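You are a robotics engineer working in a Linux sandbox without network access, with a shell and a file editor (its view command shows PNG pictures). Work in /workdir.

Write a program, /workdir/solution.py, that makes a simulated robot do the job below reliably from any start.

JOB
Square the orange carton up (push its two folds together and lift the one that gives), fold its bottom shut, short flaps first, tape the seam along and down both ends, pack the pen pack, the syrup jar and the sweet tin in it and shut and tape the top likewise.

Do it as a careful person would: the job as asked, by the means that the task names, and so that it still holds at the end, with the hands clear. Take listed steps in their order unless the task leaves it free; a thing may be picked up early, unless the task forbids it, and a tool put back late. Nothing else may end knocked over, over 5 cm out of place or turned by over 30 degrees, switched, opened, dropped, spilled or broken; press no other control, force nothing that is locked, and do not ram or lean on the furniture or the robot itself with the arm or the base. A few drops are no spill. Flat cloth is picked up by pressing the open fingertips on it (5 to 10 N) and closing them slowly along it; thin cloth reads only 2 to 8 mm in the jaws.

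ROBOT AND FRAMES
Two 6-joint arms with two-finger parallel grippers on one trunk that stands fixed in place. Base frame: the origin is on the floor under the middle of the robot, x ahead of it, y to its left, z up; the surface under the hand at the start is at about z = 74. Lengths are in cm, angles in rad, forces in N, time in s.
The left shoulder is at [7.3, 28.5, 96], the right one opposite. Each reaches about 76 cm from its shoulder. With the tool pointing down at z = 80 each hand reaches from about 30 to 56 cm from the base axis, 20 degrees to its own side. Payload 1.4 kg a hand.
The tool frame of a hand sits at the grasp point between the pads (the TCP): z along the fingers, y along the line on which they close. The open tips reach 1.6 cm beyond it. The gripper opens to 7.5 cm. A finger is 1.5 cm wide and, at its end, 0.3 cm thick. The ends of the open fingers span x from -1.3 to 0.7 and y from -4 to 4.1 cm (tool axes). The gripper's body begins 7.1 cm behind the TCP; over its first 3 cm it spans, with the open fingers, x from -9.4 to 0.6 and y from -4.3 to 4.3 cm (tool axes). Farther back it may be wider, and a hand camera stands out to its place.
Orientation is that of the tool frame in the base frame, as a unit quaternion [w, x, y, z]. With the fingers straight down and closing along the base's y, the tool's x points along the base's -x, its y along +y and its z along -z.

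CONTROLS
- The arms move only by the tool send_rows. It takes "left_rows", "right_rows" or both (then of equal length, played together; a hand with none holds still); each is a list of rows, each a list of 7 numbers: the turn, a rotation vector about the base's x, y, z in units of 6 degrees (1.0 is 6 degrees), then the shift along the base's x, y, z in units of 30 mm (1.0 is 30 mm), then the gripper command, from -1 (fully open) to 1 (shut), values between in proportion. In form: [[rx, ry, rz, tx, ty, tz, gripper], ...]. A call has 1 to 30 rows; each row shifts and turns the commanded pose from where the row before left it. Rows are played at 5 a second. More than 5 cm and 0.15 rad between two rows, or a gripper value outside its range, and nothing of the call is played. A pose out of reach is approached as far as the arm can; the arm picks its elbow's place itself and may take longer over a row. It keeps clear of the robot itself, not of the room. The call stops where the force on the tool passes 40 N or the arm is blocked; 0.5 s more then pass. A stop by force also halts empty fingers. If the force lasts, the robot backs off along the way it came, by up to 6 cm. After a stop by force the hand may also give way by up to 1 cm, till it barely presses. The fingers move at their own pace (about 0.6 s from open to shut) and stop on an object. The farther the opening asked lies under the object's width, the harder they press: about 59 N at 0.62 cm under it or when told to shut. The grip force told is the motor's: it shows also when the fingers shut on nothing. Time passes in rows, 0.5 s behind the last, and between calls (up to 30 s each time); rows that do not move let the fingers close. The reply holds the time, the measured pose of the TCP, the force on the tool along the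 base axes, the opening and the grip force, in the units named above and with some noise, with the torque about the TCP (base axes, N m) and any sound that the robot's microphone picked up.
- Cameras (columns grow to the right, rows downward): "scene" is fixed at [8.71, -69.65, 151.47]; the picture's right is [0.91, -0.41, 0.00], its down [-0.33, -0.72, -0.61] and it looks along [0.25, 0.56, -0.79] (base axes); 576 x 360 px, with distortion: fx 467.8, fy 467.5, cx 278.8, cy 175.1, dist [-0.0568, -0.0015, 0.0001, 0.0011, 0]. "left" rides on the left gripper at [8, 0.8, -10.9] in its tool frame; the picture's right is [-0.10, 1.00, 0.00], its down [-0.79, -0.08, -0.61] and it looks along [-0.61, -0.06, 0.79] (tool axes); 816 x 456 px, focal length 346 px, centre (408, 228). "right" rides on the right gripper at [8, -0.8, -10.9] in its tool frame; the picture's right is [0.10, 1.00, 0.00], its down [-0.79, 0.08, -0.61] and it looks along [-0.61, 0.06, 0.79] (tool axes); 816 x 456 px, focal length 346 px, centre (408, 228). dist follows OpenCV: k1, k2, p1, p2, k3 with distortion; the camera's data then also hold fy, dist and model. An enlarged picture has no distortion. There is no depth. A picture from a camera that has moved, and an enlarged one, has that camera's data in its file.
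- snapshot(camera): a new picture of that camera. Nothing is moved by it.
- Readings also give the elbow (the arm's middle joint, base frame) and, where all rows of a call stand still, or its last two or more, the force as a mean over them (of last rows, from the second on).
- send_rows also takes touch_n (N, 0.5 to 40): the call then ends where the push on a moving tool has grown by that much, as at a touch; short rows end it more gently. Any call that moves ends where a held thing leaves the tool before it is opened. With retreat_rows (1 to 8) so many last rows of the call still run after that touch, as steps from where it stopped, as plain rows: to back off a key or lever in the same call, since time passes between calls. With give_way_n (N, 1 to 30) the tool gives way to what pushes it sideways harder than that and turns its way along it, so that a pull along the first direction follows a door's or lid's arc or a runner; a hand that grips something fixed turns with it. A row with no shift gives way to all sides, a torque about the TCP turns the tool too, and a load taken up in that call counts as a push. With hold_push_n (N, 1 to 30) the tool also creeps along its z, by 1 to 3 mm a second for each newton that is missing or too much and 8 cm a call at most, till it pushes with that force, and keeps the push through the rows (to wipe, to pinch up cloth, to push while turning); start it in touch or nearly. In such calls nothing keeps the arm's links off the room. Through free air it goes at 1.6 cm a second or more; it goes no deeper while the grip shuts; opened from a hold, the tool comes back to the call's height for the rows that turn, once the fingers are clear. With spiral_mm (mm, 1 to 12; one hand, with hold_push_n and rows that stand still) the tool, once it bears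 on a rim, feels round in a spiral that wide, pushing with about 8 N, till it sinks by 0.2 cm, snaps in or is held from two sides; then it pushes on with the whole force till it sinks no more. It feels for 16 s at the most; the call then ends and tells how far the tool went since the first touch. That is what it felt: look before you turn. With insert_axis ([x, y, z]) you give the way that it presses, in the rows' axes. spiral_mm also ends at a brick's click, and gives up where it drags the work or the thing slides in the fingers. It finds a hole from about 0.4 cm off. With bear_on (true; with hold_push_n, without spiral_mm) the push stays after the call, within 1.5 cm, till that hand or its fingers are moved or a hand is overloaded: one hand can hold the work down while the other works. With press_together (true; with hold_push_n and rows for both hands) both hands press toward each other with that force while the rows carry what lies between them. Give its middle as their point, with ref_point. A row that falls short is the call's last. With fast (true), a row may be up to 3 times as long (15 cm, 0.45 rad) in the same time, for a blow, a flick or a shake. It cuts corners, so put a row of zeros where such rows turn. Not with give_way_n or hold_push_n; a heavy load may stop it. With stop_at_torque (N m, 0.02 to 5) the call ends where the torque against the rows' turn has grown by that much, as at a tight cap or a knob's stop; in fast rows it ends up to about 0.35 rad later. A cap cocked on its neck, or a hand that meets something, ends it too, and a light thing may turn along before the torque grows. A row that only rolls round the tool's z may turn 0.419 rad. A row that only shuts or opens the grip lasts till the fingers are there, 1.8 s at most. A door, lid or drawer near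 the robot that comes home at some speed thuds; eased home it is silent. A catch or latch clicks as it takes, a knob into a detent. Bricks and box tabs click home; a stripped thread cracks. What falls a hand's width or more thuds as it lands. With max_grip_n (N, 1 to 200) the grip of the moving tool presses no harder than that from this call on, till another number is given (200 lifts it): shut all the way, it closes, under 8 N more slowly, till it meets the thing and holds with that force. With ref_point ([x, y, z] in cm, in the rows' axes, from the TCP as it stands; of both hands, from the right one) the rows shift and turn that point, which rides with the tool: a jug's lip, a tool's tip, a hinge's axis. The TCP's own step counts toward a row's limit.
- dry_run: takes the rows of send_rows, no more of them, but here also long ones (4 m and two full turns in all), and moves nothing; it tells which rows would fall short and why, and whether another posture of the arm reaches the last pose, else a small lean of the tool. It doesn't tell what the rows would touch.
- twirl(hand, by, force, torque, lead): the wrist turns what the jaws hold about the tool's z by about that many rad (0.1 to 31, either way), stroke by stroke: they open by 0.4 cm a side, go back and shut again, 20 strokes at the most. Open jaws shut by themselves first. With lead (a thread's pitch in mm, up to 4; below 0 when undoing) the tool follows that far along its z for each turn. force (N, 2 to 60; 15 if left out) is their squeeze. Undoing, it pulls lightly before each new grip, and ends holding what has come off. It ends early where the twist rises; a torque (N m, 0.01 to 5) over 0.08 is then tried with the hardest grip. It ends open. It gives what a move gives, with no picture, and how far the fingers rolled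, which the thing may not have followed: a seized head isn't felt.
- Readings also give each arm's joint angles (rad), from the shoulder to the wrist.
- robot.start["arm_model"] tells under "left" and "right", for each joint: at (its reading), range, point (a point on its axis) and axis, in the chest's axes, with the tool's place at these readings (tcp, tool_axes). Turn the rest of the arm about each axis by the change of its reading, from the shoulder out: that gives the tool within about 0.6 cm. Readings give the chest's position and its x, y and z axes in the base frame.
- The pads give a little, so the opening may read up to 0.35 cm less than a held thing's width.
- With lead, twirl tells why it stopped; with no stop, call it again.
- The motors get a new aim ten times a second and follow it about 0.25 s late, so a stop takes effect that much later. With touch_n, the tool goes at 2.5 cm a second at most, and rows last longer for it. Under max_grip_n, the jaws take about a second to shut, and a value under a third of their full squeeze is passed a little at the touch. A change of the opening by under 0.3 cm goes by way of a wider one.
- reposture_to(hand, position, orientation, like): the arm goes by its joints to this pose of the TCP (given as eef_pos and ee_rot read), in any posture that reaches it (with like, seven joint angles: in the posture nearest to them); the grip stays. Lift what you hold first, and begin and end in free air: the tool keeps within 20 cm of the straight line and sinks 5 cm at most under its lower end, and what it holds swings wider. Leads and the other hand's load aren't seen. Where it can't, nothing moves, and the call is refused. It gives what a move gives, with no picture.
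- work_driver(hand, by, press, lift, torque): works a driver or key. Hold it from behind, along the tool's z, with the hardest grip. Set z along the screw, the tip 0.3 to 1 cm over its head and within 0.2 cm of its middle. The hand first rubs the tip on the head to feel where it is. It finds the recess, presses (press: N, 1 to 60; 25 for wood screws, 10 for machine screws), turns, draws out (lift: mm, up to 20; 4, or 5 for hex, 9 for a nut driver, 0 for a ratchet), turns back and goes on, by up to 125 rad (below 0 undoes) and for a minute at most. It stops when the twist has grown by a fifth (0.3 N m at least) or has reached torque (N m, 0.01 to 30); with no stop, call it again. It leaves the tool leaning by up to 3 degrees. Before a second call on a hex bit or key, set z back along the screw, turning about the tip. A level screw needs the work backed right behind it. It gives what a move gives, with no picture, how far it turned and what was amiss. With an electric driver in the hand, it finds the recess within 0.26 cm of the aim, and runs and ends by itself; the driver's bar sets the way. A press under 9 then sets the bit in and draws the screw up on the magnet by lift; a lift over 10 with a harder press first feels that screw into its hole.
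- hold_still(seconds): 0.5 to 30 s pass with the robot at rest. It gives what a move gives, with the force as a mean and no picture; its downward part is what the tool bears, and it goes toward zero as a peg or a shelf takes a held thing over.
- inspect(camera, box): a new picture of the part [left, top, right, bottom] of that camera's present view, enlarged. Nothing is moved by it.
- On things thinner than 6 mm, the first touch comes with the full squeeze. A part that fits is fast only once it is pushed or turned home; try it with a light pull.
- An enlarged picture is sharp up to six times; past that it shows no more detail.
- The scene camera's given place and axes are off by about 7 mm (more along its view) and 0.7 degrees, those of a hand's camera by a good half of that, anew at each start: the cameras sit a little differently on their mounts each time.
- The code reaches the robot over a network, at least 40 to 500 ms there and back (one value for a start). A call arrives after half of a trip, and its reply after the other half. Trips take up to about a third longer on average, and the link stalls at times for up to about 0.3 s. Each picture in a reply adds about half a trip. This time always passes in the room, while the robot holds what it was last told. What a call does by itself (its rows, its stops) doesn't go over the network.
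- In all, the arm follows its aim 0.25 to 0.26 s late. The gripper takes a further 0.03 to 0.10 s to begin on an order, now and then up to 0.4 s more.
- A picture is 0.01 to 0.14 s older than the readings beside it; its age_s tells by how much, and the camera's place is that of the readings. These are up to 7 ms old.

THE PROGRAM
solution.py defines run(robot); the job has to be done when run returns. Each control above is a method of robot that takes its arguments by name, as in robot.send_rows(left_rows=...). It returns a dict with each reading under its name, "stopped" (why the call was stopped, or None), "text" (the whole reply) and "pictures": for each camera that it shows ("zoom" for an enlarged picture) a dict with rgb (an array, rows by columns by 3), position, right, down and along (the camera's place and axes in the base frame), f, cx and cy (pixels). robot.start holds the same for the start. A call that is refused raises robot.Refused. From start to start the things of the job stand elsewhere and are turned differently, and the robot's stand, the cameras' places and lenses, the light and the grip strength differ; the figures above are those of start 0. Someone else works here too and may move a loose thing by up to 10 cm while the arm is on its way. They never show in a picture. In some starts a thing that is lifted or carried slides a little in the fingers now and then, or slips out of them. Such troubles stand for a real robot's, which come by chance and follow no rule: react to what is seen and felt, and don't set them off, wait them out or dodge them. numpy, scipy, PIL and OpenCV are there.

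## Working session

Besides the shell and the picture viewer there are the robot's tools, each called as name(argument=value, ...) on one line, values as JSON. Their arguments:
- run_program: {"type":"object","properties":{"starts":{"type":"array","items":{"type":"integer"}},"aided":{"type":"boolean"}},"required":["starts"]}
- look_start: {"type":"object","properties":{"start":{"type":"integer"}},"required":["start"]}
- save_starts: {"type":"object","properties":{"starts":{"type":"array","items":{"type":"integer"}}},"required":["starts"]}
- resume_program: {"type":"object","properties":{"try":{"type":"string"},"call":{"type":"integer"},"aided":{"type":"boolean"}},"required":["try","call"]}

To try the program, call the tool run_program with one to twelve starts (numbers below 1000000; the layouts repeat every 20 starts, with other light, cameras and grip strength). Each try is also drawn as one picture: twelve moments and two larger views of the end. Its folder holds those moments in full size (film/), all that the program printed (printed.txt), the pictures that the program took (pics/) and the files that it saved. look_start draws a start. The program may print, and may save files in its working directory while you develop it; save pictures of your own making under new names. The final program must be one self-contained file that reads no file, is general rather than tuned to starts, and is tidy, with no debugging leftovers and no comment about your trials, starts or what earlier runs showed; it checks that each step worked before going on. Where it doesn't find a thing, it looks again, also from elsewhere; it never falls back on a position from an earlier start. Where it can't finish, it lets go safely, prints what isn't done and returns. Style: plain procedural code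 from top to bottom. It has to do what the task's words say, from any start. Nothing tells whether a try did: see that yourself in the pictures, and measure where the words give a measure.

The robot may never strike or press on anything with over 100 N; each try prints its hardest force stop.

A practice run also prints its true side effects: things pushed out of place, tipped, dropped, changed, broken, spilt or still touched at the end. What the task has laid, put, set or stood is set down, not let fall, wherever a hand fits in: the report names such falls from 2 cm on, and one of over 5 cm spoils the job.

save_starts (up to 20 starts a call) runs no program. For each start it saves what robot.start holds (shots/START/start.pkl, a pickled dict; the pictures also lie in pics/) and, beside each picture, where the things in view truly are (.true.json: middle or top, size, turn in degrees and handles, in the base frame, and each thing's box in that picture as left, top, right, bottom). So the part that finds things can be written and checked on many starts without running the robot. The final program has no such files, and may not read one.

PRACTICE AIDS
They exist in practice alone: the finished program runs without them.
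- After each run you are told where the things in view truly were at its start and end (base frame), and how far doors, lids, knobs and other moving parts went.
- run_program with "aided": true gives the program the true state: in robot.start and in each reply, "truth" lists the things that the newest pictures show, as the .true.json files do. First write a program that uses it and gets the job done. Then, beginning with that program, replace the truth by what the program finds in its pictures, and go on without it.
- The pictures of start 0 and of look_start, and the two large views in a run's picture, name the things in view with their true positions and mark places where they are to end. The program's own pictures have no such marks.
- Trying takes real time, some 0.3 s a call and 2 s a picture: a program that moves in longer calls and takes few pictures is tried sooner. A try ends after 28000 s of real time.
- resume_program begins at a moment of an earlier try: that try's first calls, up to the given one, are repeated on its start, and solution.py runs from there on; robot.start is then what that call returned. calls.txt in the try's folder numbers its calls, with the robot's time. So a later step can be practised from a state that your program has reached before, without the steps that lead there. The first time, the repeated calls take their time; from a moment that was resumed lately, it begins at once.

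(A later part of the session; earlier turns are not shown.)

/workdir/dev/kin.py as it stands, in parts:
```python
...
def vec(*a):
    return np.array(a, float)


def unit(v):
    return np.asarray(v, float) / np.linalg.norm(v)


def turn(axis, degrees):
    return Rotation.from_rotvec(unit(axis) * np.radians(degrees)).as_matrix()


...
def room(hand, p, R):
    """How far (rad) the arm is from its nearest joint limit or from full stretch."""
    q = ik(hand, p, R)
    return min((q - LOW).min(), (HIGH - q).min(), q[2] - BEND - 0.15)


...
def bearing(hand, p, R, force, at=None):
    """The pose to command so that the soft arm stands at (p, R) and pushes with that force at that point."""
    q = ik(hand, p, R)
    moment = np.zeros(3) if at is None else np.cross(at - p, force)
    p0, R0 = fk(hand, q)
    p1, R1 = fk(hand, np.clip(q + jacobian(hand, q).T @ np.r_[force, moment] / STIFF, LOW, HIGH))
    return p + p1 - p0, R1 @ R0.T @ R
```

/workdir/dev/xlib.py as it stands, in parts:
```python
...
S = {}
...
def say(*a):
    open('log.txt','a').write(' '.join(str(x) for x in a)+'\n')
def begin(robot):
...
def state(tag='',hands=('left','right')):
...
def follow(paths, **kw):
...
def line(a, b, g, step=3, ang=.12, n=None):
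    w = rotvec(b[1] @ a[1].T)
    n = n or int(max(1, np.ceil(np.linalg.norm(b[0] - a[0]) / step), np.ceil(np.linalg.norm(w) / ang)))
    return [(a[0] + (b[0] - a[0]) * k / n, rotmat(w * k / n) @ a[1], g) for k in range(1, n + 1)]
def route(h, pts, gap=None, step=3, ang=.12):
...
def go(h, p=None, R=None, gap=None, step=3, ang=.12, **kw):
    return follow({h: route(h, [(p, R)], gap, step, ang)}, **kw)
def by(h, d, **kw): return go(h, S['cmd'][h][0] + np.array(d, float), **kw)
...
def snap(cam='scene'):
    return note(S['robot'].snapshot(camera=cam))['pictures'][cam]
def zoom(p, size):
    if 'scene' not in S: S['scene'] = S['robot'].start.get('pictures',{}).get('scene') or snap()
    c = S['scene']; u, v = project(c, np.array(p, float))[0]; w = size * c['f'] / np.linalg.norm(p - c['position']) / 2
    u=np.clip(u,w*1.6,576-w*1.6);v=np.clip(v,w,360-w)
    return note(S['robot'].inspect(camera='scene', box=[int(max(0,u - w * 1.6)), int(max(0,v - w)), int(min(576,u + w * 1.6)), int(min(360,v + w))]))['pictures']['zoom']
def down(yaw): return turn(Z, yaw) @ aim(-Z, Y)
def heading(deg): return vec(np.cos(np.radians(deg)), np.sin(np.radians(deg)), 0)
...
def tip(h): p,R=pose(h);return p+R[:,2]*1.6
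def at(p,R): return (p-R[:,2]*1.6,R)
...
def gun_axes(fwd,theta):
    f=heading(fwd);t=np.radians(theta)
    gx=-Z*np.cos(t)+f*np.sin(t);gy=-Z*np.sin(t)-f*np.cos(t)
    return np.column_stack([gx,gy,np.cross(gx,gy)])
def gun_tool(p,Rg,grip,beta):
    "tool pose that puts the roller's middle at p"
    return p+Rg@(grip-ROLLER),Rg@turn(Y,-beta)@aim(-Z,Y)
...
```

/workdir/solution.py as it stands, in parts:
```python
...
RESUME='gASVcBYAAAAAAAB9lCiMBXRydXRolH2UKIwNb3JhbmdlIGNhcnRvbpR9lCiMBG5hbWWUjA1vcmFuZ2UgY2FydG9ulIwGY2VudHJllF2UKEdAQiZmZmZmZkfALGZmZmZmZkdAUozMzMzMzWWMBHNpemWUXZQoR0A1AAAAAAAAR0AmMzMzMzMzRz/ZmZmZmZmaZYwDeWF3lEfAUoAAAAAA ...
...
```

View /workdir/v/a.png

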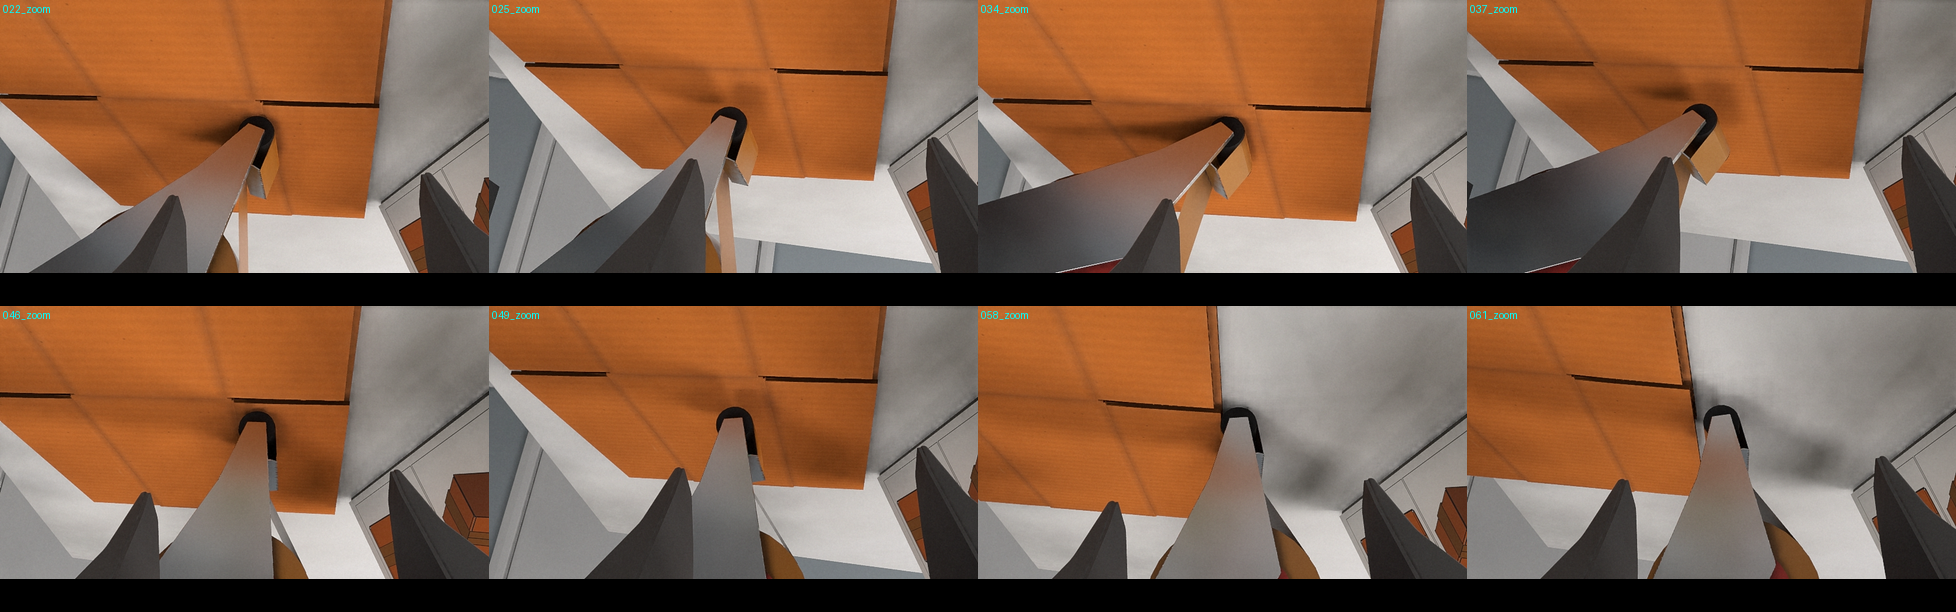

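```bash
cd /workdir
cat > dev/reach2.py <<'E'
exec(open('dev/kin.py').read());RESUME='';exec(open('dev/xlib.py').read())
import itertools
grip=vec(-5.5,-2,0)
for cx in(38,42,46):
  for cy in(-20,-15,-10,-5,0,5):
    o=[]
    for fw,beta in itertools.product(range(180,260,10),(15,25,35,45)):
        m=(9,)
        for top in(85.1,92.6):
          for s,dz,th in((-12,-5,-45),(-12,1.2,-45),(0,1.2,-45),(12,1.2,-45),(12,-5,-45),(12,-5,-15)):
            Rg=gun_axes(fw,th);r=vec(cx,cy,top+dz)+heading(fw)*s
            p,R=gun_tool(r,Rg,grip,beta);w=p-R@vec(4.4,0,16.63);cam=p+R@vec(9,0,-11)
            clear=min(np.hypot(max(0,a[0]-15),max(0,a[2]-92))-k for a,k in((w,5),(cam,2),(p,2)))
            m=min(m,(round(float(room('right',p,R)),2),top,s,dz,th),(round(float(clear/10),2),'c'))
        o.append((m,fw,beta))
    print(cx,cy,sorted(o,key=lambda a:-a[0][0])[:3])
E
python3 dev/reach2.py
```

```text
38 -20 [((-0.61, 92.6, 12, 1.2, -45), 200, 45), ((-0.63, 92.6, 12, 1.2, -45), 210, 45), ((-0.64, 92.6, 12, 1.2, -45), 190, 35)]
38 -15 [((0.11, 85.1, 12, -5, -45), 180, 35), ((-0.02, 92.6, 12, 1.2, -45), 180, 25), ((-0.14, 85.1, 12, -5, -45), 180, 45)]
38 -10 [((0.14, 85.1, 12, -5, -45), 190, 45), ((0.12, 85.1, 12, -5, -45), 190, 35), ((0.11, 92.6, 12, 1.2, -45), 190, 25)]
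38 -5 [((0.2, 85.1, 12, -5, -45), 200, 35), ((0.18, 85.1, 12, -5, -45), 200, 45), ((0.14, 92.6, 12, 1.2, -45), 200, 25)]Traceback (most recent call last):
  File "/workdir/dev/reach2.py", line 14, in <module>
    m=min(m,(round(float(room('right',p,R)),2),top,s,dz,th),(round(float(clear/10),2),'c'))
TypeError: '<' not supported between instances of 'str' and 'float'
```

```bash
cd /workdir && sed -i "s/,'c'))/,0))/" dev/reach2.py && python3 dev/reach2.py | tail -14
```

```text
38 0 [((0.25, 92.6, 12, -5, -15), 210, 45), ((0.21, 92.6, 12, -5, -15), 210, 35), ((0.1, 85.1, 12, -5, -45), 200, 45)]
38 5 [((0.28, 0), 210, 25), ((0.25, 85.1, 12, -5, -45), 210, 35), ((0.23, 85.1, 12, -5, -45), 210, 45)]
42 -20 [((-0.2, 92.6, 12, 1.2, -45), 180, 45), ((-0.3, 92.6, 12, 1.2, -45), 180, 35), ((-0.41, 92.6, 12, 1.2, -45), 180, 25)]
42 -15 [((0.12, 85.1, 12, -5, -45), 180, 45), ((0.08, 85.1, 12, -5, -45), 180, 25), ((0.08, 85.1, 12, -5, -45), 180, 35)]
42 -10 [((0.22, 85.1, 12, -5, -45), 190, 25), ((0.16, 85.1, 12, -5, -45), 190, 35), ((0.15, 85.1, 12, -5, -45), 190, 45)]
42 -5 [((0.27, 92.6, 12, -5, -15), 200, 35), ((0.25, 85.1, 12, -5, -45), 200, 45), ((0.2, 92.6, 12, -5, -15), 200, 25)]
42 0 [((0.22, 85.1, 12, -5, -45), 200, 25), ((0.2, 92.6, 12, -5, -15), 210, 45), ((0.19, 85.1, 12, -5, -45), 200, 15)]
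42 5 [((0.36, 92.6, 12, -5, -15), 210, 35), ((0.35, 85.1, 12, -5, -45), 210, 45), ((0.29, 85.1, 12, -5, -45), 210, 25)]
46 -20 [((0.21, 92.6, 12, 1.2, -45), 180, 45), ((0.07, 92.6, 12, 1.2, -45), 180, 35), ((-0.12, 92.6, 12, 1.2, -45), 180, 25)]
46 -15 [((0.16, 85.1, 12, -5, -45), 180, 15), ((0.16, 92.6, 12, -5, -15), 190, 45), ((0.15, 85.1, 12, -5, -45), 180, 25)]
46 -10 [((0.28, 85.1, 12, -5, -45), 190, 25), ((0.25, 85.1, 12, -5, -45), 190, 35), ((0.21, 85.1, 12, -5, -45), 190, 45)]
46 -5 [((0.26, 92.6, 12, -5, -15), 200, 45), ((0.23, 92.6, 12, -5, -15), 200, 35), ((0.2, 85.1, 12, -5, -45), 190, 15)]
46 0 [((0.33, 85.1, 12, -5, -45), 200, 25), ((0.32, 85.1, 12, -5, -45), 200, 35), ((0.29, 85.1, 12, -5, -45), 200, 45)]
46 5 [((0.34, 85.1, 12, -5, -15), 200, 25), ((0.32, 85.1, 12, -5, -45), 200, 35), ((0.3, 85.1, 12, -5, -45), 200, 45)]
```

```bash
cd /workdir
./mk <<'E'
def run(robot):
    begin(robot)
    T=S['truth'];c=T['orange carton'];u=heading(c['yaw']);C=np.array(c['centre']);C[2]=74
    yaw=c['yaw']+90;v=heading(yaw)
    lf=C-u*10.5;rf=C+u*25.5
    RL=turn(v,-40)@down(yaw);RR=turn(v,40)@down(yaw)
    tr=lambda p,F=0:bearing('right',p-RR[:,2]*1.6,RR,-u*F*.6-Z*F*.4-Z*2,p)
    tl=lambda p,F=0:bearing('left',p-RL[:,2]*1.6,RL,u*F,p)
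    def both(a,b,F=0,step=1):
        return follow({'left':route('left',[tl(a,F)],gap=0,step=step,ang=step*.04),'right':route('right',[tr(b,F)],gap=.75,step=step,ang=step*.04)})
    both(lf-u*1.5+Z*5,rf+u*1+Z*5,step=3)
    both(lf-u*1.5-Z*.4,rf+u*1-Z*.2);state('down');z0=tip('left')[2];say(tip('left'),tip('right'))
    z=z0-74+.2
    for d in(1.3,1,.6):
        both(lf-u*d+Z*z,rf+u*1-Z*.2);say(tip('left')[2]-z0);z+=(z0+.1-tip('left')[2])*.8
    for F,dz in((0,0),(2,0),(4,0),(6,0),(6,1),(9,1),(12,1),(15,1),(18,1),(21,1),(24,1),(27,1),(30,1)):
        r=both(lf+u*.5+Z*(z+dz),rf+u*1-Z*.2,F,step=.5);state(f'F{F} {tip("left")[2]-z0:.2f}')
        if F==4: robot.inspect(camera='right',box=[340,140,476,216]);robot.inspect(camera='left',box=[340,140,476,216]);S['n']+=2
        if T['left wall']['now']>4 or r['stopped']:break
    snap('right');snap('left')
E
```

```text
(no output)
```

run_program(starts=[18], aided=true)

```text
start 18: the program ran to its end; ended at 23 s after 21 calls; force stops 0; side effects: kit carton is still touched; kit carton back is still touched; kit carton left is still touched; picture: runs/021_start18/film.png
truly, at the start (base frame, cm): orange carton middle [33.8, -3.1, 74.2], turned -76.0 degrees; pen pack middle [52.5, 2.1, 75.1], turned -57.0 degrees; orange carton inside top [29.0, -4.3, 81.8], turned -76.0 degrees; syrup jar middle [55.7, 31.8, 75.9], turned -92.0 degrees; sweet tin middle [44.6, 18.7, 75.4], turned 117.0 degrees; orange carton back wall middle [37.5, -17.7, 75.1], turned to 178.0 degrees (shut 90.0, open 0.0); orange carton back bottom flap middle [28.4, -20.0, 75.1], turned to 0.0 degrees (shut 90.0, open 0.0); orange carton front bottom flap middle [24.7, -5.4, 74.2], turned to 0.0 degrees (shut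 90.0, open 0.0); orange carton left wall middle [33.1, -0.2, 74.8], turned to 2.0 degrees (shut 90.0, open 0.0); orange carton left bottom flap middle [24.3, -2.4, 74.8], turned to 0.0 degrees (shut 90.0, open 0.0); orange carton right wall middle [38.2, -20.6, 74.4], turned to 2.0 degrees (shut 90.0, open 0.0); orange carton right bottom flap middle [29.5, -22.8, 74.4], turned to -0.0 degrees (shut 90.0, open 0.0); orange carton back top flap middle [46.6, -15.4, 75.1], turned to 0.0 degrees (shut 90.0, open 0.0); orange carton front top flap middle [42.9, -0.8, 74.2], turned to 0.0 degrees (shut 90.0, open 0.0); orange carton left top flap middle [41.8, 2.0, 74.8], turned to 0.0 degrees (shut 90.0, open 0.0); orange carton right top flap middle [46.9, -18.4, 74.4], turned to -0.0 degrees (shut 90.0, open 0.0)
truly, at the end (base frame, cm): orange carton middle [34.3, -4.1, 75.0], turned -77.0 degrees; pen pack middle [52.5, 2.1, 75.1], turned -57.0 degrees; orange carton inside top [29.5, -5.8, 82.6], turned -77.0 degrees; syrup jar middle [55.7, 31.8, 75.9], turned -92.0 degrees; sweet tin middle [44.6, 18.7, 75.4], turned 117.0 degrees; orange carton left wall middle [33.6, -1.2, 76.1], turned to 4.2 degrees (shut 90.0, open 0.0); orange carton right wall middle [38.4, -21.7, 74.3], turned to 4.2 degrees (shut 90.0, open 0.0); orange carton back wall middle [37.7, -18.7, 75.5], turned to 175.8 degrees (shut 90.0, open 0.0); orange carton left top flap middle [42.4, 0.8, 76.2], turned to 0.0 degrees (shut 90.0, open 0.0); orange carton right top flap middle [47.2, -19.6, 74.4], turned to -0.0 degrees (shut 90.0, open 0.0); orange carton left bottom flap middle [24.9, -3.3, 76.1], turned to 0.0 degrees (shut 90.0, open 0.0); orange carton right bottom flap middle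 [29.6, -23.7, 74.2], turned to 0.2 degrees (shut 90.0, open 0.0); orange carton back top flap middle [46.9, -16.6, 75.6], turned to 0.0 degrees (shut 90.0, open 0.0); orange carton front top flap middle [43.5, -2.0, 75.1], turned to -0.0 degrees (shut 90.0, open 0.0); orange carton front bottom flap middle [25.2, -6.2, 74.9], turned to 0.1 degrees (shut 90.0, open 0.0); orange carton back bottom flap middle [28.6, -20.9, 75.4], turned to 0.0 degrees (shut 90.0, open 0.0)
truly, parts that move: orange carton back wall turns from 90 (shut) to 0 (open) degrees: 178 at the start, 175.8 to 178 on the way, 175.8 at the end; orange carton back bottom flap turns from 90 (shut) to 0 (open) degrees: 0 at the start, 0 to 0 on the way, 0 at the end; orange carton front bottom flap turns from 90 (shut) to 0 (open) degrees: 0 at the start, 0 to 0.1 on the way, 0.1 at the end; orange carton left wall turns from 90 (shut) to 0 (open) degrees: 2 at the start, 2 to 4.2 on the way, 4.2 at the end; orange carton left bottom flap turns from 90 (shut) to 0 (open) degrees: 0 at the start, 0 to 0 on the way, 0 at the end; orange carton right wall turns from 90 (shut) to 0 (open) degrees: 2 at the start, 2 to 4.2 on the way, 4.2 at the end; orange carton right bottom flap turns from 90 (shut) to 0 (open) degrees: -0 at the start, -0 to 0.2 on the way, 0.2 at the end; orange carton back top flap turns from 90 (shut) to 0 (open) degrees: 0 at the start, 0 to 0 on the way, 0 at the end
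```

```bash
cd /workdir && ./lg; ./sheet - 4 0 8 .85
```

```text
2 down L(30.9 9.6 75.6) F(0.7 -4.9 -5.7)  R(40.8 -30.2 75.5) F(-0.3 1.9 -3.4) g0.8 rw=2 C(33.8 -3.1 74.2)-76,0
[31.1  8.6 74.4] [ 40.5 -29.3  74.2]
0.1705688654803481
0.11407692298681127
0.15646396554618036
6 F0 0.06 L(31.0 7.8 75.7) F(-0.2 -0.9 -1.1)  R(40.8 -30.2 75.5) F(-0.4 1.9 -3.6) g0.8 rw=2 C(33.8 -3.2 74.2)-76,0
7 F2 0.41 L(31.4 7.2 76.0) F(0.0 -0.5 0.1)  R(40.7 -30.1 75.5) F(-0.3 2.6 -4.0) g0.8 rw=2 C(34.1 -3.8 74.3)-76,0
8 F4 0.50 L(31.5 7.1 76.1) F(0.4 -1.6 0.7)  R(40.8 -30.1 75.5) F(-0.6 3.8 -4.9) g0.8 rw=2 C(34.1 -3.9 74.3)-77,1
11 F6 0.51 L(31.5 7.0 76.1) F(0.8 -3.2 1.2)  R(40.7 -30.1 75.5) F(-1.0 4.9 -5.8) g0.76 rw=2 C(34.1 -3.9 74.3)-77,1
12 F6 1.33 L(31.6 7.0 76.9) F(0.4 -2.0 2.0)  R(40.7 -30.1 75.5) F(-1.0 4.9 -5.8) g0.76 rw=2 C(34.1 -3.9 74.8)-77,2
13 F9 1.50 L(31.6 6.9 77.1) F(1.3 -5.5 1.9)  R(40.8 -30.1 75.4) F(-1.6 6.5 -7.1) g0.72 rw=2 C(34.2 -3.9 74.9)-77,3
14 F12 1.59 L(31.7 6.9 77.2) F(1.8 -8.2 2.1)  R(40.7 -30.0 75.4) F(-2.0 8.2 -8.2) g0.68 rw=2 C(34.2 -4.0 75.0)-77,3
15 F15 1.70 L(31.8 6.8 77.3) F(2.6 -11.1 2.2)  R(40.7 -30.0 75.4) F(-2.5 9.6 -9.2) g0.68 rw=3 C(34.2 -4.0 75.0)-77,3
16 F18 1.84 L(31.9 6.7 77.4) F(3.3 -14.2 2.3)  R(40.7 -30.0 75.3) F(-3.0 11.4 -10.1) g0.61 rw=3 C(34.3 -4.0 75.0)-77,3
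17 F21 1.94 L(31.9 6.6 77.5) F(4.0 -17.0 2.5)  R(40.7 -29.9 75.3) F(-3.3 13.2 -11.4) g0.57 rw=3 C(34.3 -4.0 75.0)-77,3
18 F24 2.00 L(31.9 6.6 77.6) F(4.7 -19.8 2.9)  R(40.7 -29.9 75.3) F(-3.7 14.7 -12.3) g0.53 rw=4 C(34.3 -4.1 75.0)-77,4
19 F27 2.12 L(32.0 6.5 77.7) F(5.4 -22.6 3.2)  R(40.6 -29.9 75.2) F(-4.1 16.4 -13.3) g0.49 rw=4 C(34.3 -4.1 75.0)-77,4
21 23.2 s snapshot
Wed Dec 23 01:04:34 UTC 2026
/workdir/runs/021_start18 4
```

View /workdir/v/a.png

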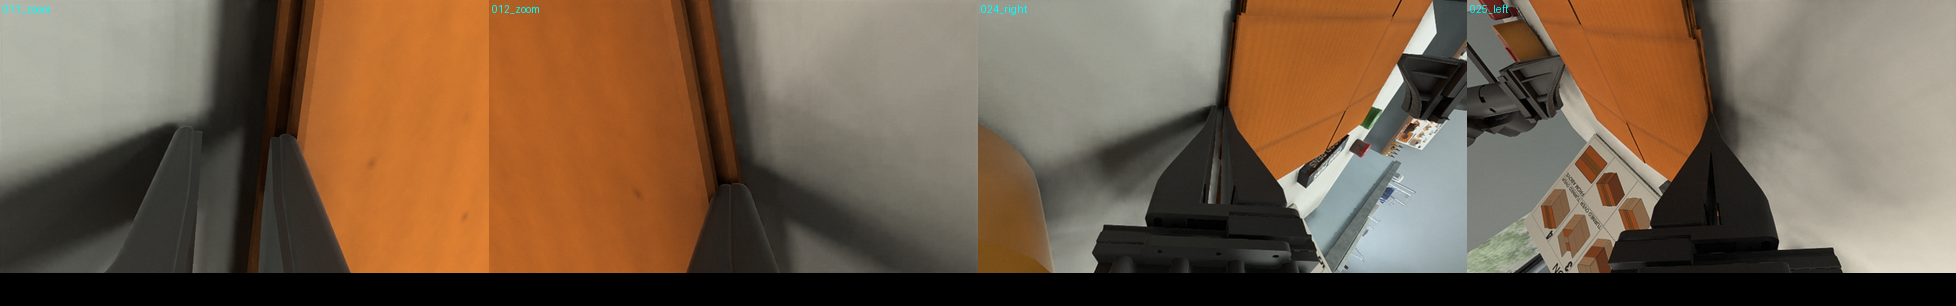

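```bash
cd /workdir && python3 -c "
from PIL import Image
import glob
fs=['runs/021_start18/pics/011_zoom.png','runs/021_start18/pics/012_zoom.png']+sorted(glob.glob('runs/014_start18/pics/*zoom.png'))+sorted(glob.glob('runs/015_start18/pics/0*right.png'))[-1:]+sorted(glob.glob('runs/015_start18/pics/0*scene.png'))[-1:]
print(fs)
W=Image.new('RGB',(816*2,456*3))
for k,f in enumerate(fs): W.paste(Image.open(f).resize((816,456)).point(lambda v:255*(v/255)**.6),(k%2*816,k//2*456))
W.save('v/a.png')"
```

```text
['runs/021_start18/pics/011_zoom.png', 'runs/021_start18/pics/012_zoom.png', 'runs/014_start18/pics/010_zoom.png', 'runs/014_start18/pics/011_zoom.png', 'runs/015_start18/pics/031_right.png', 'runs/015_start18/pics/044_scene.png']
```

View /workdir/v/a.png

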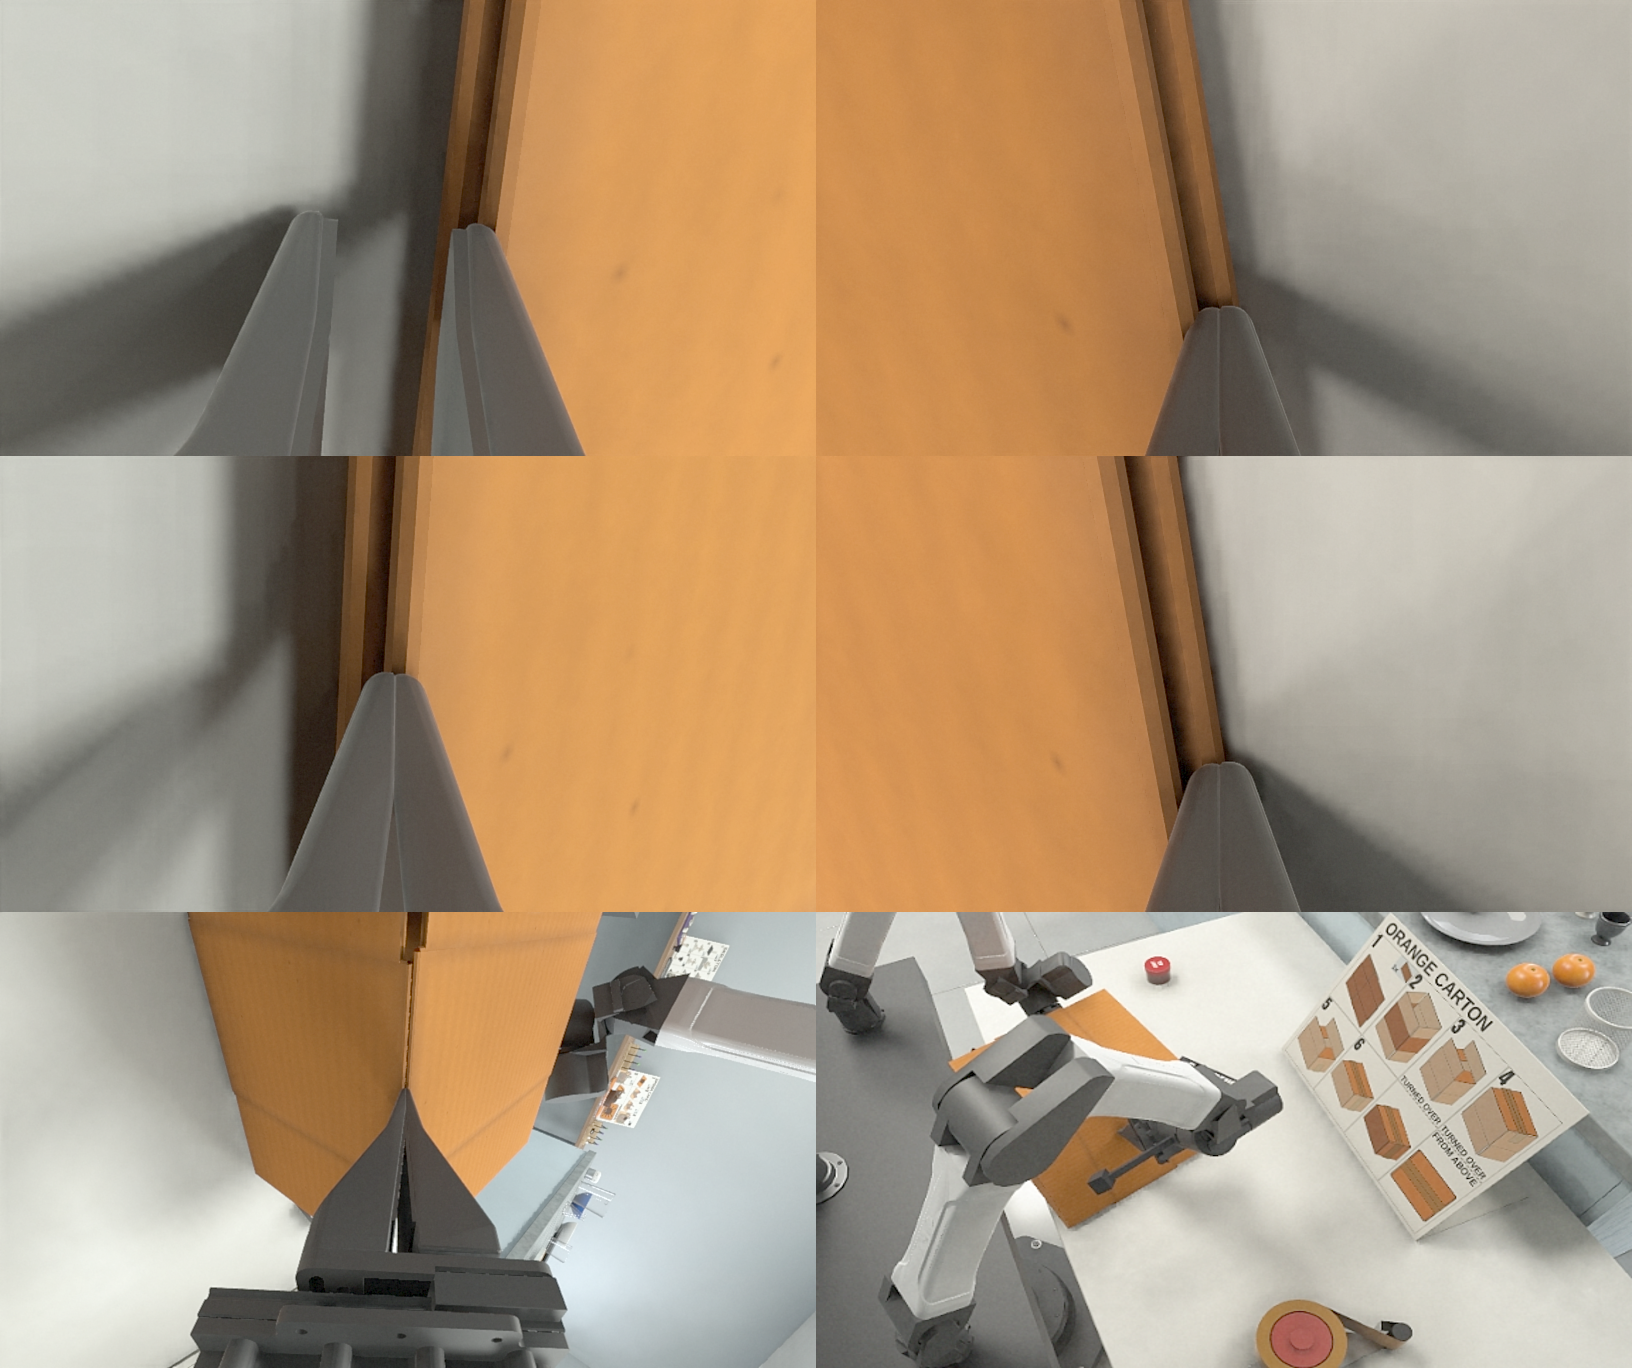

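```bash
cd /workdir && ./mk 21 12 <<'E'
def run(robot):
    begin(robot)
    T=S['truth'];u=heading(-76);yaw=14;v=heading(yaw)
    RL=turn(v,-40)@down(yaw);RR=turn(v,40)@down(yaw)
    pr=tip('right')-Z*.2;pl=tip('left');B=pl+u*21;B[2]=74.6
    def arc(a,r): return B+r*(-u*np.cos(np.radians(a))+Z*np.sin(np.radians(a)))
    def both(a,F,shift=0,step=.7,r=21,press=1,tl=40):
        p=arc(a,r);d=unit(pr-p);s=-u*shift
        follow({'right':route('right',[bearing('right',*at(pr+s+Z*(1-press)*.8,RR),press*(-u*F*.6-Z*F*.4-Z*2),pr+s)],step=step),'left':route('left',[bearing('left',*at(p+s,turn(v,-tl)@down(yaw)),d*F,p+s)],step=step)});state(f'a{a} F{F} lw{T["left wall"]["now"]}')
    for a,F in((10,7),(10,9),(10,11),(10,13),(10,15),(10,18),(20,14),(30,10),(45,8),(60,6),(75,4)): both(a,F)
    both(75,3,press=0);both(75,3,14,press=0,step=1);both(90,4,14,press=0);both(105,4,14,press=0);snap()
    by('right',u*22+Z*8);state('away')
    for a in(120,135,145,130,110,90,75):
        p=arc(a,21);d=unit(pr-p);p=p-u*14
        go('left',*bearing('left',*at(p,turn(v,-45)@down(yaw)),d*3,p),step=1);state(f'a{a} lw{T["left wall"]["now"]}',['left'])
    by('left',-u*4+Z*2);snap();state(f'lw{T["left wall"]["now"]}',['left']);robot.hold_still(seconds=5);S['n']+=1;snap();state(f'lw{T["left wall"]["now"]}',['left'])
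E
```

```text
(no output)
```

resume_program(try="021_start18", call=12, aided=true)

```text
start 18: the program ran to its end; ended at 62 s after 28 calls; force stops 2, the hardest at 40 N; side effects: none; picture: runs/022_start18/film.png
truly, at the start (base frame, cm): orange carton middle [33.8, -3.1, 74.2], turned -76.0 degrees; pen pack middle [52.5, 2.1, 75.1], turned -57.0 degrees; orange carton inside top [29.0, -4.3, 81.8], turned -76.0 degrees; syrup jar middle [55.7, 31.8, 75.9], turned -92.0 degrees; sweet tin middle [44.6, 18.7, 75.4], turned 117.0 degrees; orange carton back wall middle [37.5, -17.7, 75.1], turned to 178.0 degrees (shut 90.0, open 0.0); orange carton back bottom flap middle [28.4, -20.0, 75.1], turned to 0.0 degrees (shut 90.0, open 0.0); orange carton front bottom flap middle [24.7, -5.4, 74.2], turned to 0.0 degrees (shut 90.0, open 0.0); orange carton left wall middle [33.1, -0.2, 74.8], turned to 2.0 degrees (shut 90.0, open 0.0); orange carton left bottom flap middle [24.3, -2.4, 74.8], turned to 0.0 degrees (shut 90.0, open 0.0); orange carton right wall middle [38.2, -20.6, 74.4], turned to 2.0 degrees (shut 90.0, open 0.0); orange carton right bottom flap middle [29.5, -22.8, 74.4], turned to -0.0 degrees (shut 90.0, open 0.0); orange carton back top flap middle [46.6, -15.4, 75.1], turned to 0.0 degrees (shut 90.0, open 0.0); orange carton front top flap middle [42.9, -0.8, 74.2], turned to 0.0 degrees (shut 90.0, open 0.0); orange carton left top flap middle [41.8, 2.0, 74.8], turned to 0.0 degrees (shut 90.0, open 0.0); orange carton right top flap middle [46.9, -18.4, 74.4], turned to -0.0 degrees (shut 90.0, open 0.0)
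truly, at the end (base frame, cm): orange carton middle [32.0, 4.4, 84.8], turned -77.0 degrees; pen pack middle [52.5, 2.1, 75.1], turned -57.0 degrees; syrup jar middle [55.7, 31.8, 75.9], turned -92.0 degrees; sweet tin middle [44.6, 18.7, 75.4], turned 117.0 degrees; red tape gun middle [40.1, -46.3, 76.9], turned 9.0 degrees; orange carton left wall middle [33.5, -2.0, 95.4], turned to 83.9 degrees (shut 90.0, open 0.0); orange carton left top flap middle [42.3, 0.0, 95.4], turned to 0.0 degrees (shut 90.0, open 0.0); orange carton left bottom flap middle [24.8, -4.1, 95.4], turned to 0.0 degrees (shut 90.0, open 0.0); orange carton front top flap middle [41.2, 6.5, 84.8], turned to -0.0 degrees (shut 90.0, open 0.0); orange carton front bottom flap middle [22.9, 2.2, 84.8], turned to 0.0 degrees (shut 90.0, open 0.0); orange carton back wall middle [35.5, -10.6, 84.8], turned to 96.1 degrees (shut 90.0, open 0.0); orange carton back top flap middle [44.7, -8.4, 84.8], turned to 0.0 degrees (shut 90.0, open 0.0); orange carton back bottom flap middle [26.4, -12.7, 84.8], turned to 0.0 degrees (shut 90.0, open 0.0); orange carton right wall middle [34.0, -4.2, 74.2], turned to 83.9 degrees (shut 90.0, open 0.0); orange carton right top flap middle [42.8, -2.1, 74.2], turned to 0.0 degrees (shut 90.0, open 0.0); orange carton right bottom flap middle [25.3, -6.2, 74.2], turned to 0.7 degrees (shut 90.0, open 0.0)
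truly, parts that move: orange carton back wall turns from 90 (shut) to 0 (open) degrees: 178 at the start, 45 to 178 on the way, 96.1 at the end; orange carton back bottom flap turns from 90 (shut) to 0 (open) degrees: 0 at the start, 0 to 0 on the way, 0 at the end; orange carton front bottom flap turns from 90 (shut) to 0 (open) degrees: 0 at the start, 0 to 0 on the way, 0 at the end; orange carton left wall turns from 90 (shut) to 0 (open) degrees: 2 at the start, 2 to 135 on the way, 83.9 at the end; orange carton left bottom flap turns from 90 (shut) to 0 (open) degrees: 0 at the start, 0 to 0 on the way, 0 at the end; orange carton right wall turns from 90 (shut) to 0 (open) degrees: 2 at the start, 2 to 104.7 on the way, 83.9 at the end; orange carton right bottom flap turns from 90 (shut) to 0 (open) degrees: -0 at the start, -0 to 0.8 on the way, 0.7 at the end; orange carton back top flap turns from 90 (shut) to 0 (open) degrees: 0 at the start, 0 to 0 on the way, 0 at the end
```

```bash
cd /workdir && ./lg; ./sheet - 3 0 8 1
```

```text
13 a10 F7 lw2.0 L(31.6 6.8 79.0) F(1.0 -5.1 0.7)  R(40.8 -30.1 75.5) F(-1.0 4.4 -4.7) g0.72 rw=2 C(34.1 -4.0 76.2)-76,5
14 a10 F9 lw2.0 L(31.7 6.7 79.2) F(1.6 -7.3 0.8)  R(40.8 -30.1 75.4) F(-0.9 5.5 -5.6) g0.68 rw=2 C(34.1 -4.0 76.3)-77,6
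15 a10 F11 lw2.0 L(31.7 6.7 79.2) F(2.0 -9.1 0.7)  R(40.8 -30.1 75.4) F(-1.3 6.7 -6.4) g0.68 rw=2 C(34.2 -4.0 76.4)-77,6
16 a10 F13 lw3.1 L(31.8 6.6 79.2) F(2.5 -10.6 1.1)  R(40.7 -30.1 75.4) F(-1.5 7.8 -7.1) g0.65 rw=3 C(34.2 -4.0 76.3)-77,6
17 a10 F15 lw8.4 L(31.9 6.5 79.3) F(3.0 -12.7 0.8)  R(40.7 -30.0 75.4) F(-1.9 8.9 -7.9) g0.65 rw=8 C(34.3 -4.1 75.9)-77,8
18 a10 F18 lw8.8 L(31.9 6.5 79.4) F(3.6 -15.0 1.1)  R(40.7 -30.0 75.4) F(-2.3 10.5 -8.7) g0.61 rw=9 C(34.3 -4.1 75.9)-77,9
19 a20 F14 lw18.9 L(31.9 5.7 82.6) F(2.3 -10.7 0.1)  R(40.7 -30.1 75.4) F(-1.8 8.3 -7.5) g0.65 rb=1 rw=19 C(34.2 -4.4 77.5)-76,18
20 a30 F10 lw28.6 L(32.2 4.6 85.7) F(1.7 -8.7 -2.0)  R(40.7 -30.1 75.4) F(-1.4 6.1 -6.1) g0.68 rb=1 rw=29 C(34.4 -5.0 79.1)-77,27
21 a45 F8 lw45.2 L(33.0 1.3 90.5) F(2.2 -8.6 -4.5)  R(40.7 -30.1 75.4) F(-0.9 4.9 -5.2) g0.65 rb=1 rw=45 C(34.8 -6.6 81.5)-77,44
22 a60 F6 lw63.4 L(34.2 -3.4 94.5) F(0.9 -4.3 -4.6)  R(40.8 -30.1 75.4) F(-0.8 4.0 -4.9) g0.72 rb=1 rw=63 C(35.4 -8.9 83.5)-77,61
23 a75 F4 lw78.7 L(35.4 -8.3 96.6) F(0.4 -2.0 -4.2)  R(40.8 -30.2 75.5) F(-0.5 2.8 -4.1) g0.72 rb=1 rw=79 C(35.9 -11.4 84.5)-77,76
24 a75 F3 lw78.8 L(35.4 -8.3 96.6) F(0.5 -1.7 -3.4)  R(40.8 -30.4 75.6) F(-0.3 0.1 0.9) g0.8 rb=1 rw=79 C(35.9 -11.4 84.5)-77,76
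STOP stopped in row 11 (right hand): the force on the tool passed its limit at 40 N (the readings are from after the stop); the commanded pose is now the measured one
25 a75 F3 lw72.5 L(33.1 0.5 95.9) F(0.0 -0.2 -0.2)  R(39.9 -23.0 75.7) F(0.0 -0.0 0.1) g0.76 rb=1 rw=72 C(34.0 -3.5 84.2)-74,71
STOP stopped in row 10 (right hand): the force on the tool passed its limit at 40 N (the readings are from after the stop); the commanded pose is now the measured one
26 a90 F4 lw84.3 L(33.4 -0.2 96.9) F(-0.1 -0.2 -0.2)  R(39.7 -19.6 75.7) F(-0.1 -0.1 -0.0) g0.8 rb=1 rw=84 C(33.8 -2.4 84.7)-71,82
27 a105 F4 lw104.7 L(34.8 -5.3 96.7) F(0.1 -1.6 -4.9)  R(38.6 -17.8 75.7) F(-1.9 3.9 -0.8) g0.8 rb=1 rw=105 C(34.2 -4.0 84.6)107,102
WARN room right -0.05 [-0.4  1.1  0.9  1.6  1.  -0.8]
29 away L(34.8 -5.3 96.7) F(0.1 -1.4 -4.6)  R(42.7 -36.7 83.8) F(-1.6 -2.8 3.7) g0.84 rb=1 C(34.2 -3.8 84.6)105,103
30 a120 lw118.0 L(36.0 -10.3 94.9) F(0.2 -0.7 -4.0)  rb=1 C(34.9 -6.3 83.7)105,118
31 a135 lw135.0 L(36.9 -14.2 91.3) F(0.1 -0.5 -4.3)  rb=1 C(35.1 -7.4 82.3)105,138
32 a145 lw135.0 L(38.0 -17.4 90.7) F(-0.0 -0.2 -7.1)  rb=1 C(35.6 -9.4 83.7)105,151
33 a130 lw135.0 L(36.6 -12.9 91.4) F(-0.1 0.8 -2.5)  rb=1 C(34.7 -6.5 81.9)104,135
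34 a110 lw121.4 L(35.0 -6.5 94.3) F(-0.4 1.0 -0.1)  rb=1 C(33.5 -2.1 83.4)103,121
35 a90 lw102.4 L(33.5 -0.1 96.7) F(-0.3 0.9 -0.8)  rb=1 C(32.8 1.1 84.6)103,102
36 a75 lw88.8 L(32.4 4.8 96.9) F(-0.3 0.8 -2.4)  rb=1 C(32.2 3.5 84.8)-76,89
38 lw83.9 L(31.2 9.2 97.3) F(-0.8 2.3 2.5)  rb=1 C(32.0 4.4 84.8)-77,84
40 lw83.9 L(31.2 9.2 97.3) F(-0.8 2.3 2.5)  rb=1 C(32.0 4.4 84.8)-77,84
40 61.5 s snapshot
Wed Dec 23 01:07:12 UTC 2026
/workdir/runs/022_start18 3
```

View /workdir/v/a.png

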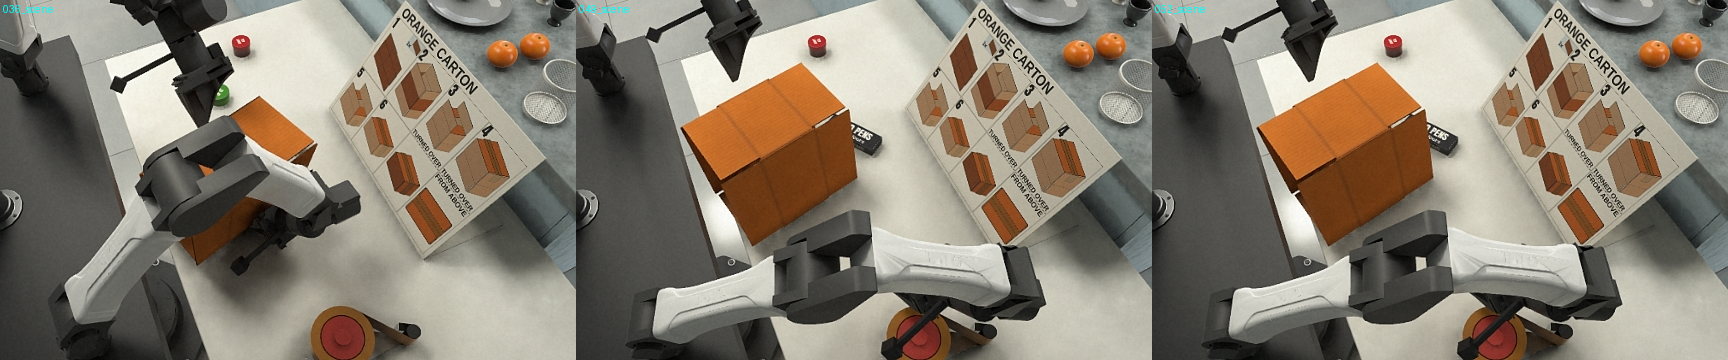

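```bash
cd /workdir
cat >> dev/xlib.py <<'E'
def clamp_axes(h,u,phi,gam=55):
    n=u if h=='left' else -u;v=np.cross(Z,u);d=v*np.cos(np.radians(phi))-Z*np.sin(np.radians(phi))
    z=n*np.sin(np.radians(gam))+d*np.cos(np.radians(gam));x=unit(n-z*(n@z))
    return np.column_stack([x,np.cross(z,x),z])
def clamp_pose(h,c,yaw,phi,half,F):
    u=heading(yaw);n=u if h=='left' else -u;R=clamp_axes(h,u,phi);p=c-n*half
    return bearing(h,p-R@vec(.6,0,1.6),R,n*F+Z*min(F,.4),p)
def clamp(steps,gaps=(6,0),step=2,ang=.1):
    P={'left':[],'right':[]};a=dict(S['cmd'])
    for s in steps:
        b={h:clamp_pose(h,*s) for h in P}
        n=max(len(line(a[h],b[h],0,step,ang)) for h in P)
        for h,g in zip(P,gaps):P[h]+=line(a[h],b[h],1-g/3.75,n=n)
        a=b
    say('room',[round(min(room(h,p,R) for p,R,_ in P[h]),2) for h in P])
    return follow(P)
E
./mk 22 40 <<'E'
def run(robot):
    begin(robot)
    T=S['truth'];c=(np.array(T['orange carton']['centre'])+T['back wall']['centre'])/2;yaw=-77
    by('left',[0,5,0])
    clamp([(c,yaw,35,13,0)],step=3);clamp([(c,yaw,35,9,0)]);state('near')
    clamp([(c,yaw,35,7.85,0),(c,yaw,35,7.85,6)],step=.6,ang=.04);state(f'press lw{T["left wall"]["now"]}');snap()
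    e=vec(38,-5,74+13.1)
    st=[]
    for k in range(0,11):
        a=np.radians(9*k);p=c+(e-c)*k/10;p[2]=74+1.5+10.85*np.cos(a)+13.1*np.sin(a);st.append((p,yaw+.7*k,35+9*k,7.85,6))
    clamp(st[:6]);state('half');snap();clamp(st[6:]);state('turned');snap()
    clamp([(e-Z*.3,-70,125,7.85,6)],step=.5);state('down')
    clamp([(e-Z*.3,-70,125,7.85,0),(e,-70,125,12,0)],step=.8);snap();state(f'free lw{T["left wall"]["now"]}')
    for k in T: say(k,T[k].get('centre'),T[k].get('now'))
E
```

```text
(no output)
```

resume_program(try="022_start18", call=40, aided=true)

```text
start 18: the program ran to its end; ended at 81 s after 12 calls; force stops 3, the hardest at 40 N; side effects: kit carton back bottom is still touched; picture: runs/023_start18/film.png
truly, at the start (base frame, cm): orange carton middle [33.8, -3.1, 74.2], turned -76.0 degrees; pen pack middle [52.5, 2.1, 75.1], turned -57.0 degrees; orange carton inside top [29.0, -4.3, 81.8], turned -76.0 degrees; syrup jar middle [55.7, 31.8, 75.9], turned -92.0 degrees; sweet tin middle [44.6, 18.7, 75.4], turned 117.0 degrees; orange carton back wall middle [37.5, -17.7, 75.1], turned to 178.0 degrees (shut 90.0, open 0.0); orange carton back bottom flap middle [28.4, -20.0, 75.1], turned to 0.0 degrees (shut 90.0, open 0.0); orange carton front bottom flap middle [24.7, -5.4, 74.2], turned to 0.0 degrees (shut 90.0, open 0.0); orange carton left wall middle [33.1, -0.2, 74.8], turned to 2.0 degrees (shut 90.0, open 0.0); orange carton left bottom flap middle [24.3, -2.4, 74.8], turned to 0.0 degrees (shut 90.0, open 0.0); orange carton right wall middle [38.2, -20.6, 74.4], turned to 2.0 degrees (shut 90.0, open 0.0); orange carton right bottom flap middle [29.5, -22.8, 74.4], turned to -0.0 degrees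 (shut 90.0, open 0.0); orange carton back top flap middle [46.6, -15.4, 75.1], turned to 0.0 degrees (shut 90.0, open 0.0); orange carton front top flap middle [42.9, -0.8, 74.2], turned to 0.0 degrees (shut 90.0, open 0.0); orange carton left top flap middle [41.8, 2.0, 74.8], turned to 0.0 degrees (shut 90.0, open 0.0); orange carton right top flap middle [46.9, -18.4, 74.4], turned to -0.0 degrees (shut 90.0, open 0.0)
truly, at the end (base frame, cm): orange carton middle [41.2, -0.4, 88.4], turned -92.0 degrees; pen pack middle [52.5, 2.1, 75.1], turned -57.0 degrees; orange carton inside top [46.8, -4.8, 82.6], turned -92.0 degrees; syrup jar middle [55.7, 31.8, 75.9], turned -92.0 degrees; sweet tin middle [44.6, 18.7, 75.4], turned 117.0 degrees; orange carton back bottom flap middle [51.5, -13.6, 82.0], turned to 1.3 degrees (shut 90.0, open 0.0); orange carton back wall middle [42.2, -13.9, 81.1], turned to 116.5 degrees (shut 90.0, open 0.0); orange carton front top flap middle [31.9, -0.7, 87.5], turned to -0.1 degrees (shut 90.0, open 0.0); orange carton right bottom flap middle [50.3, -15.5, 91.7], turned to 0.7 degrees (shut 90.0, open 0.0); orange carton right wall middle [41.4, -15.8, 91.0], turned to 63.5 degrees (shut 90.0, open 0.0); orange carton left top flap middle [33.1, 1.2, 77.7], turned to 1.5 degrees (shut 90.0, open 0.0); orange carton left wall middle [42.1, 1.5, 78.4], turned to 63.5 degrees (shut 90.0, open 0.0); orange carton back top flap middle [32.9, -14.1, 80.3], turned to 1.4 degrees (shut 90.0, open 0.0); orange carton right top flap middle [32.4, -16.0, 90.2], turned to 0.0 degrees (shut 90.0, open 0.0); orange carton front bottom flap middle [50.6, -0.2, 89.2], turned to 0.0 degrees (shut 90.0, open 0.0); orange carton left bottom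 flap middle [51.0, 1.6, 79.3], turned to 1.9 degrees (shut 90.0, open 0.0)
truly, parts that move: orange carton back wall turns from 90 (shut) to 0 (open) degrees: 178 at the start, 45 to 178 on the way, 116.5 at the end; orange carton back bottom flap turns from 90 (shut) to 0 (open) degrees: 0 at the start, 0 to 2.1 on the way, 1.3 at the end; orange carton front bottom flap turns from 90 (shut) to 0 (open) degrees: 0 at the start, 0 to 0 on the way, 0 at the end; orange carton left wall turns from 90 (shut) to 0 (open) degrees: 2 at the start, 2 to 135 on the way, 63.5 at the end; orange carton left bottom flap turns from 90 (shut) to 0 (open) degrees: 0 at the start, 0 to 1.9 on the way, 1.9 at the end; orange carton right wall turns from 90 (shut) to 0 (open) degrees: 2 at the start, 2 to 135 on the way, 63.5 at the end; orange carton right bottom flap turns from 90 (shut) to 0 (open) degrees: -0 at the start, -0 to 0.8 on the way, 0.7 at the end; orange carton back top flap turns from 90 (shut) to 0 (open) degrees: 0 at the start, 0 to 1.4 on the way, 1.4 at the end
```

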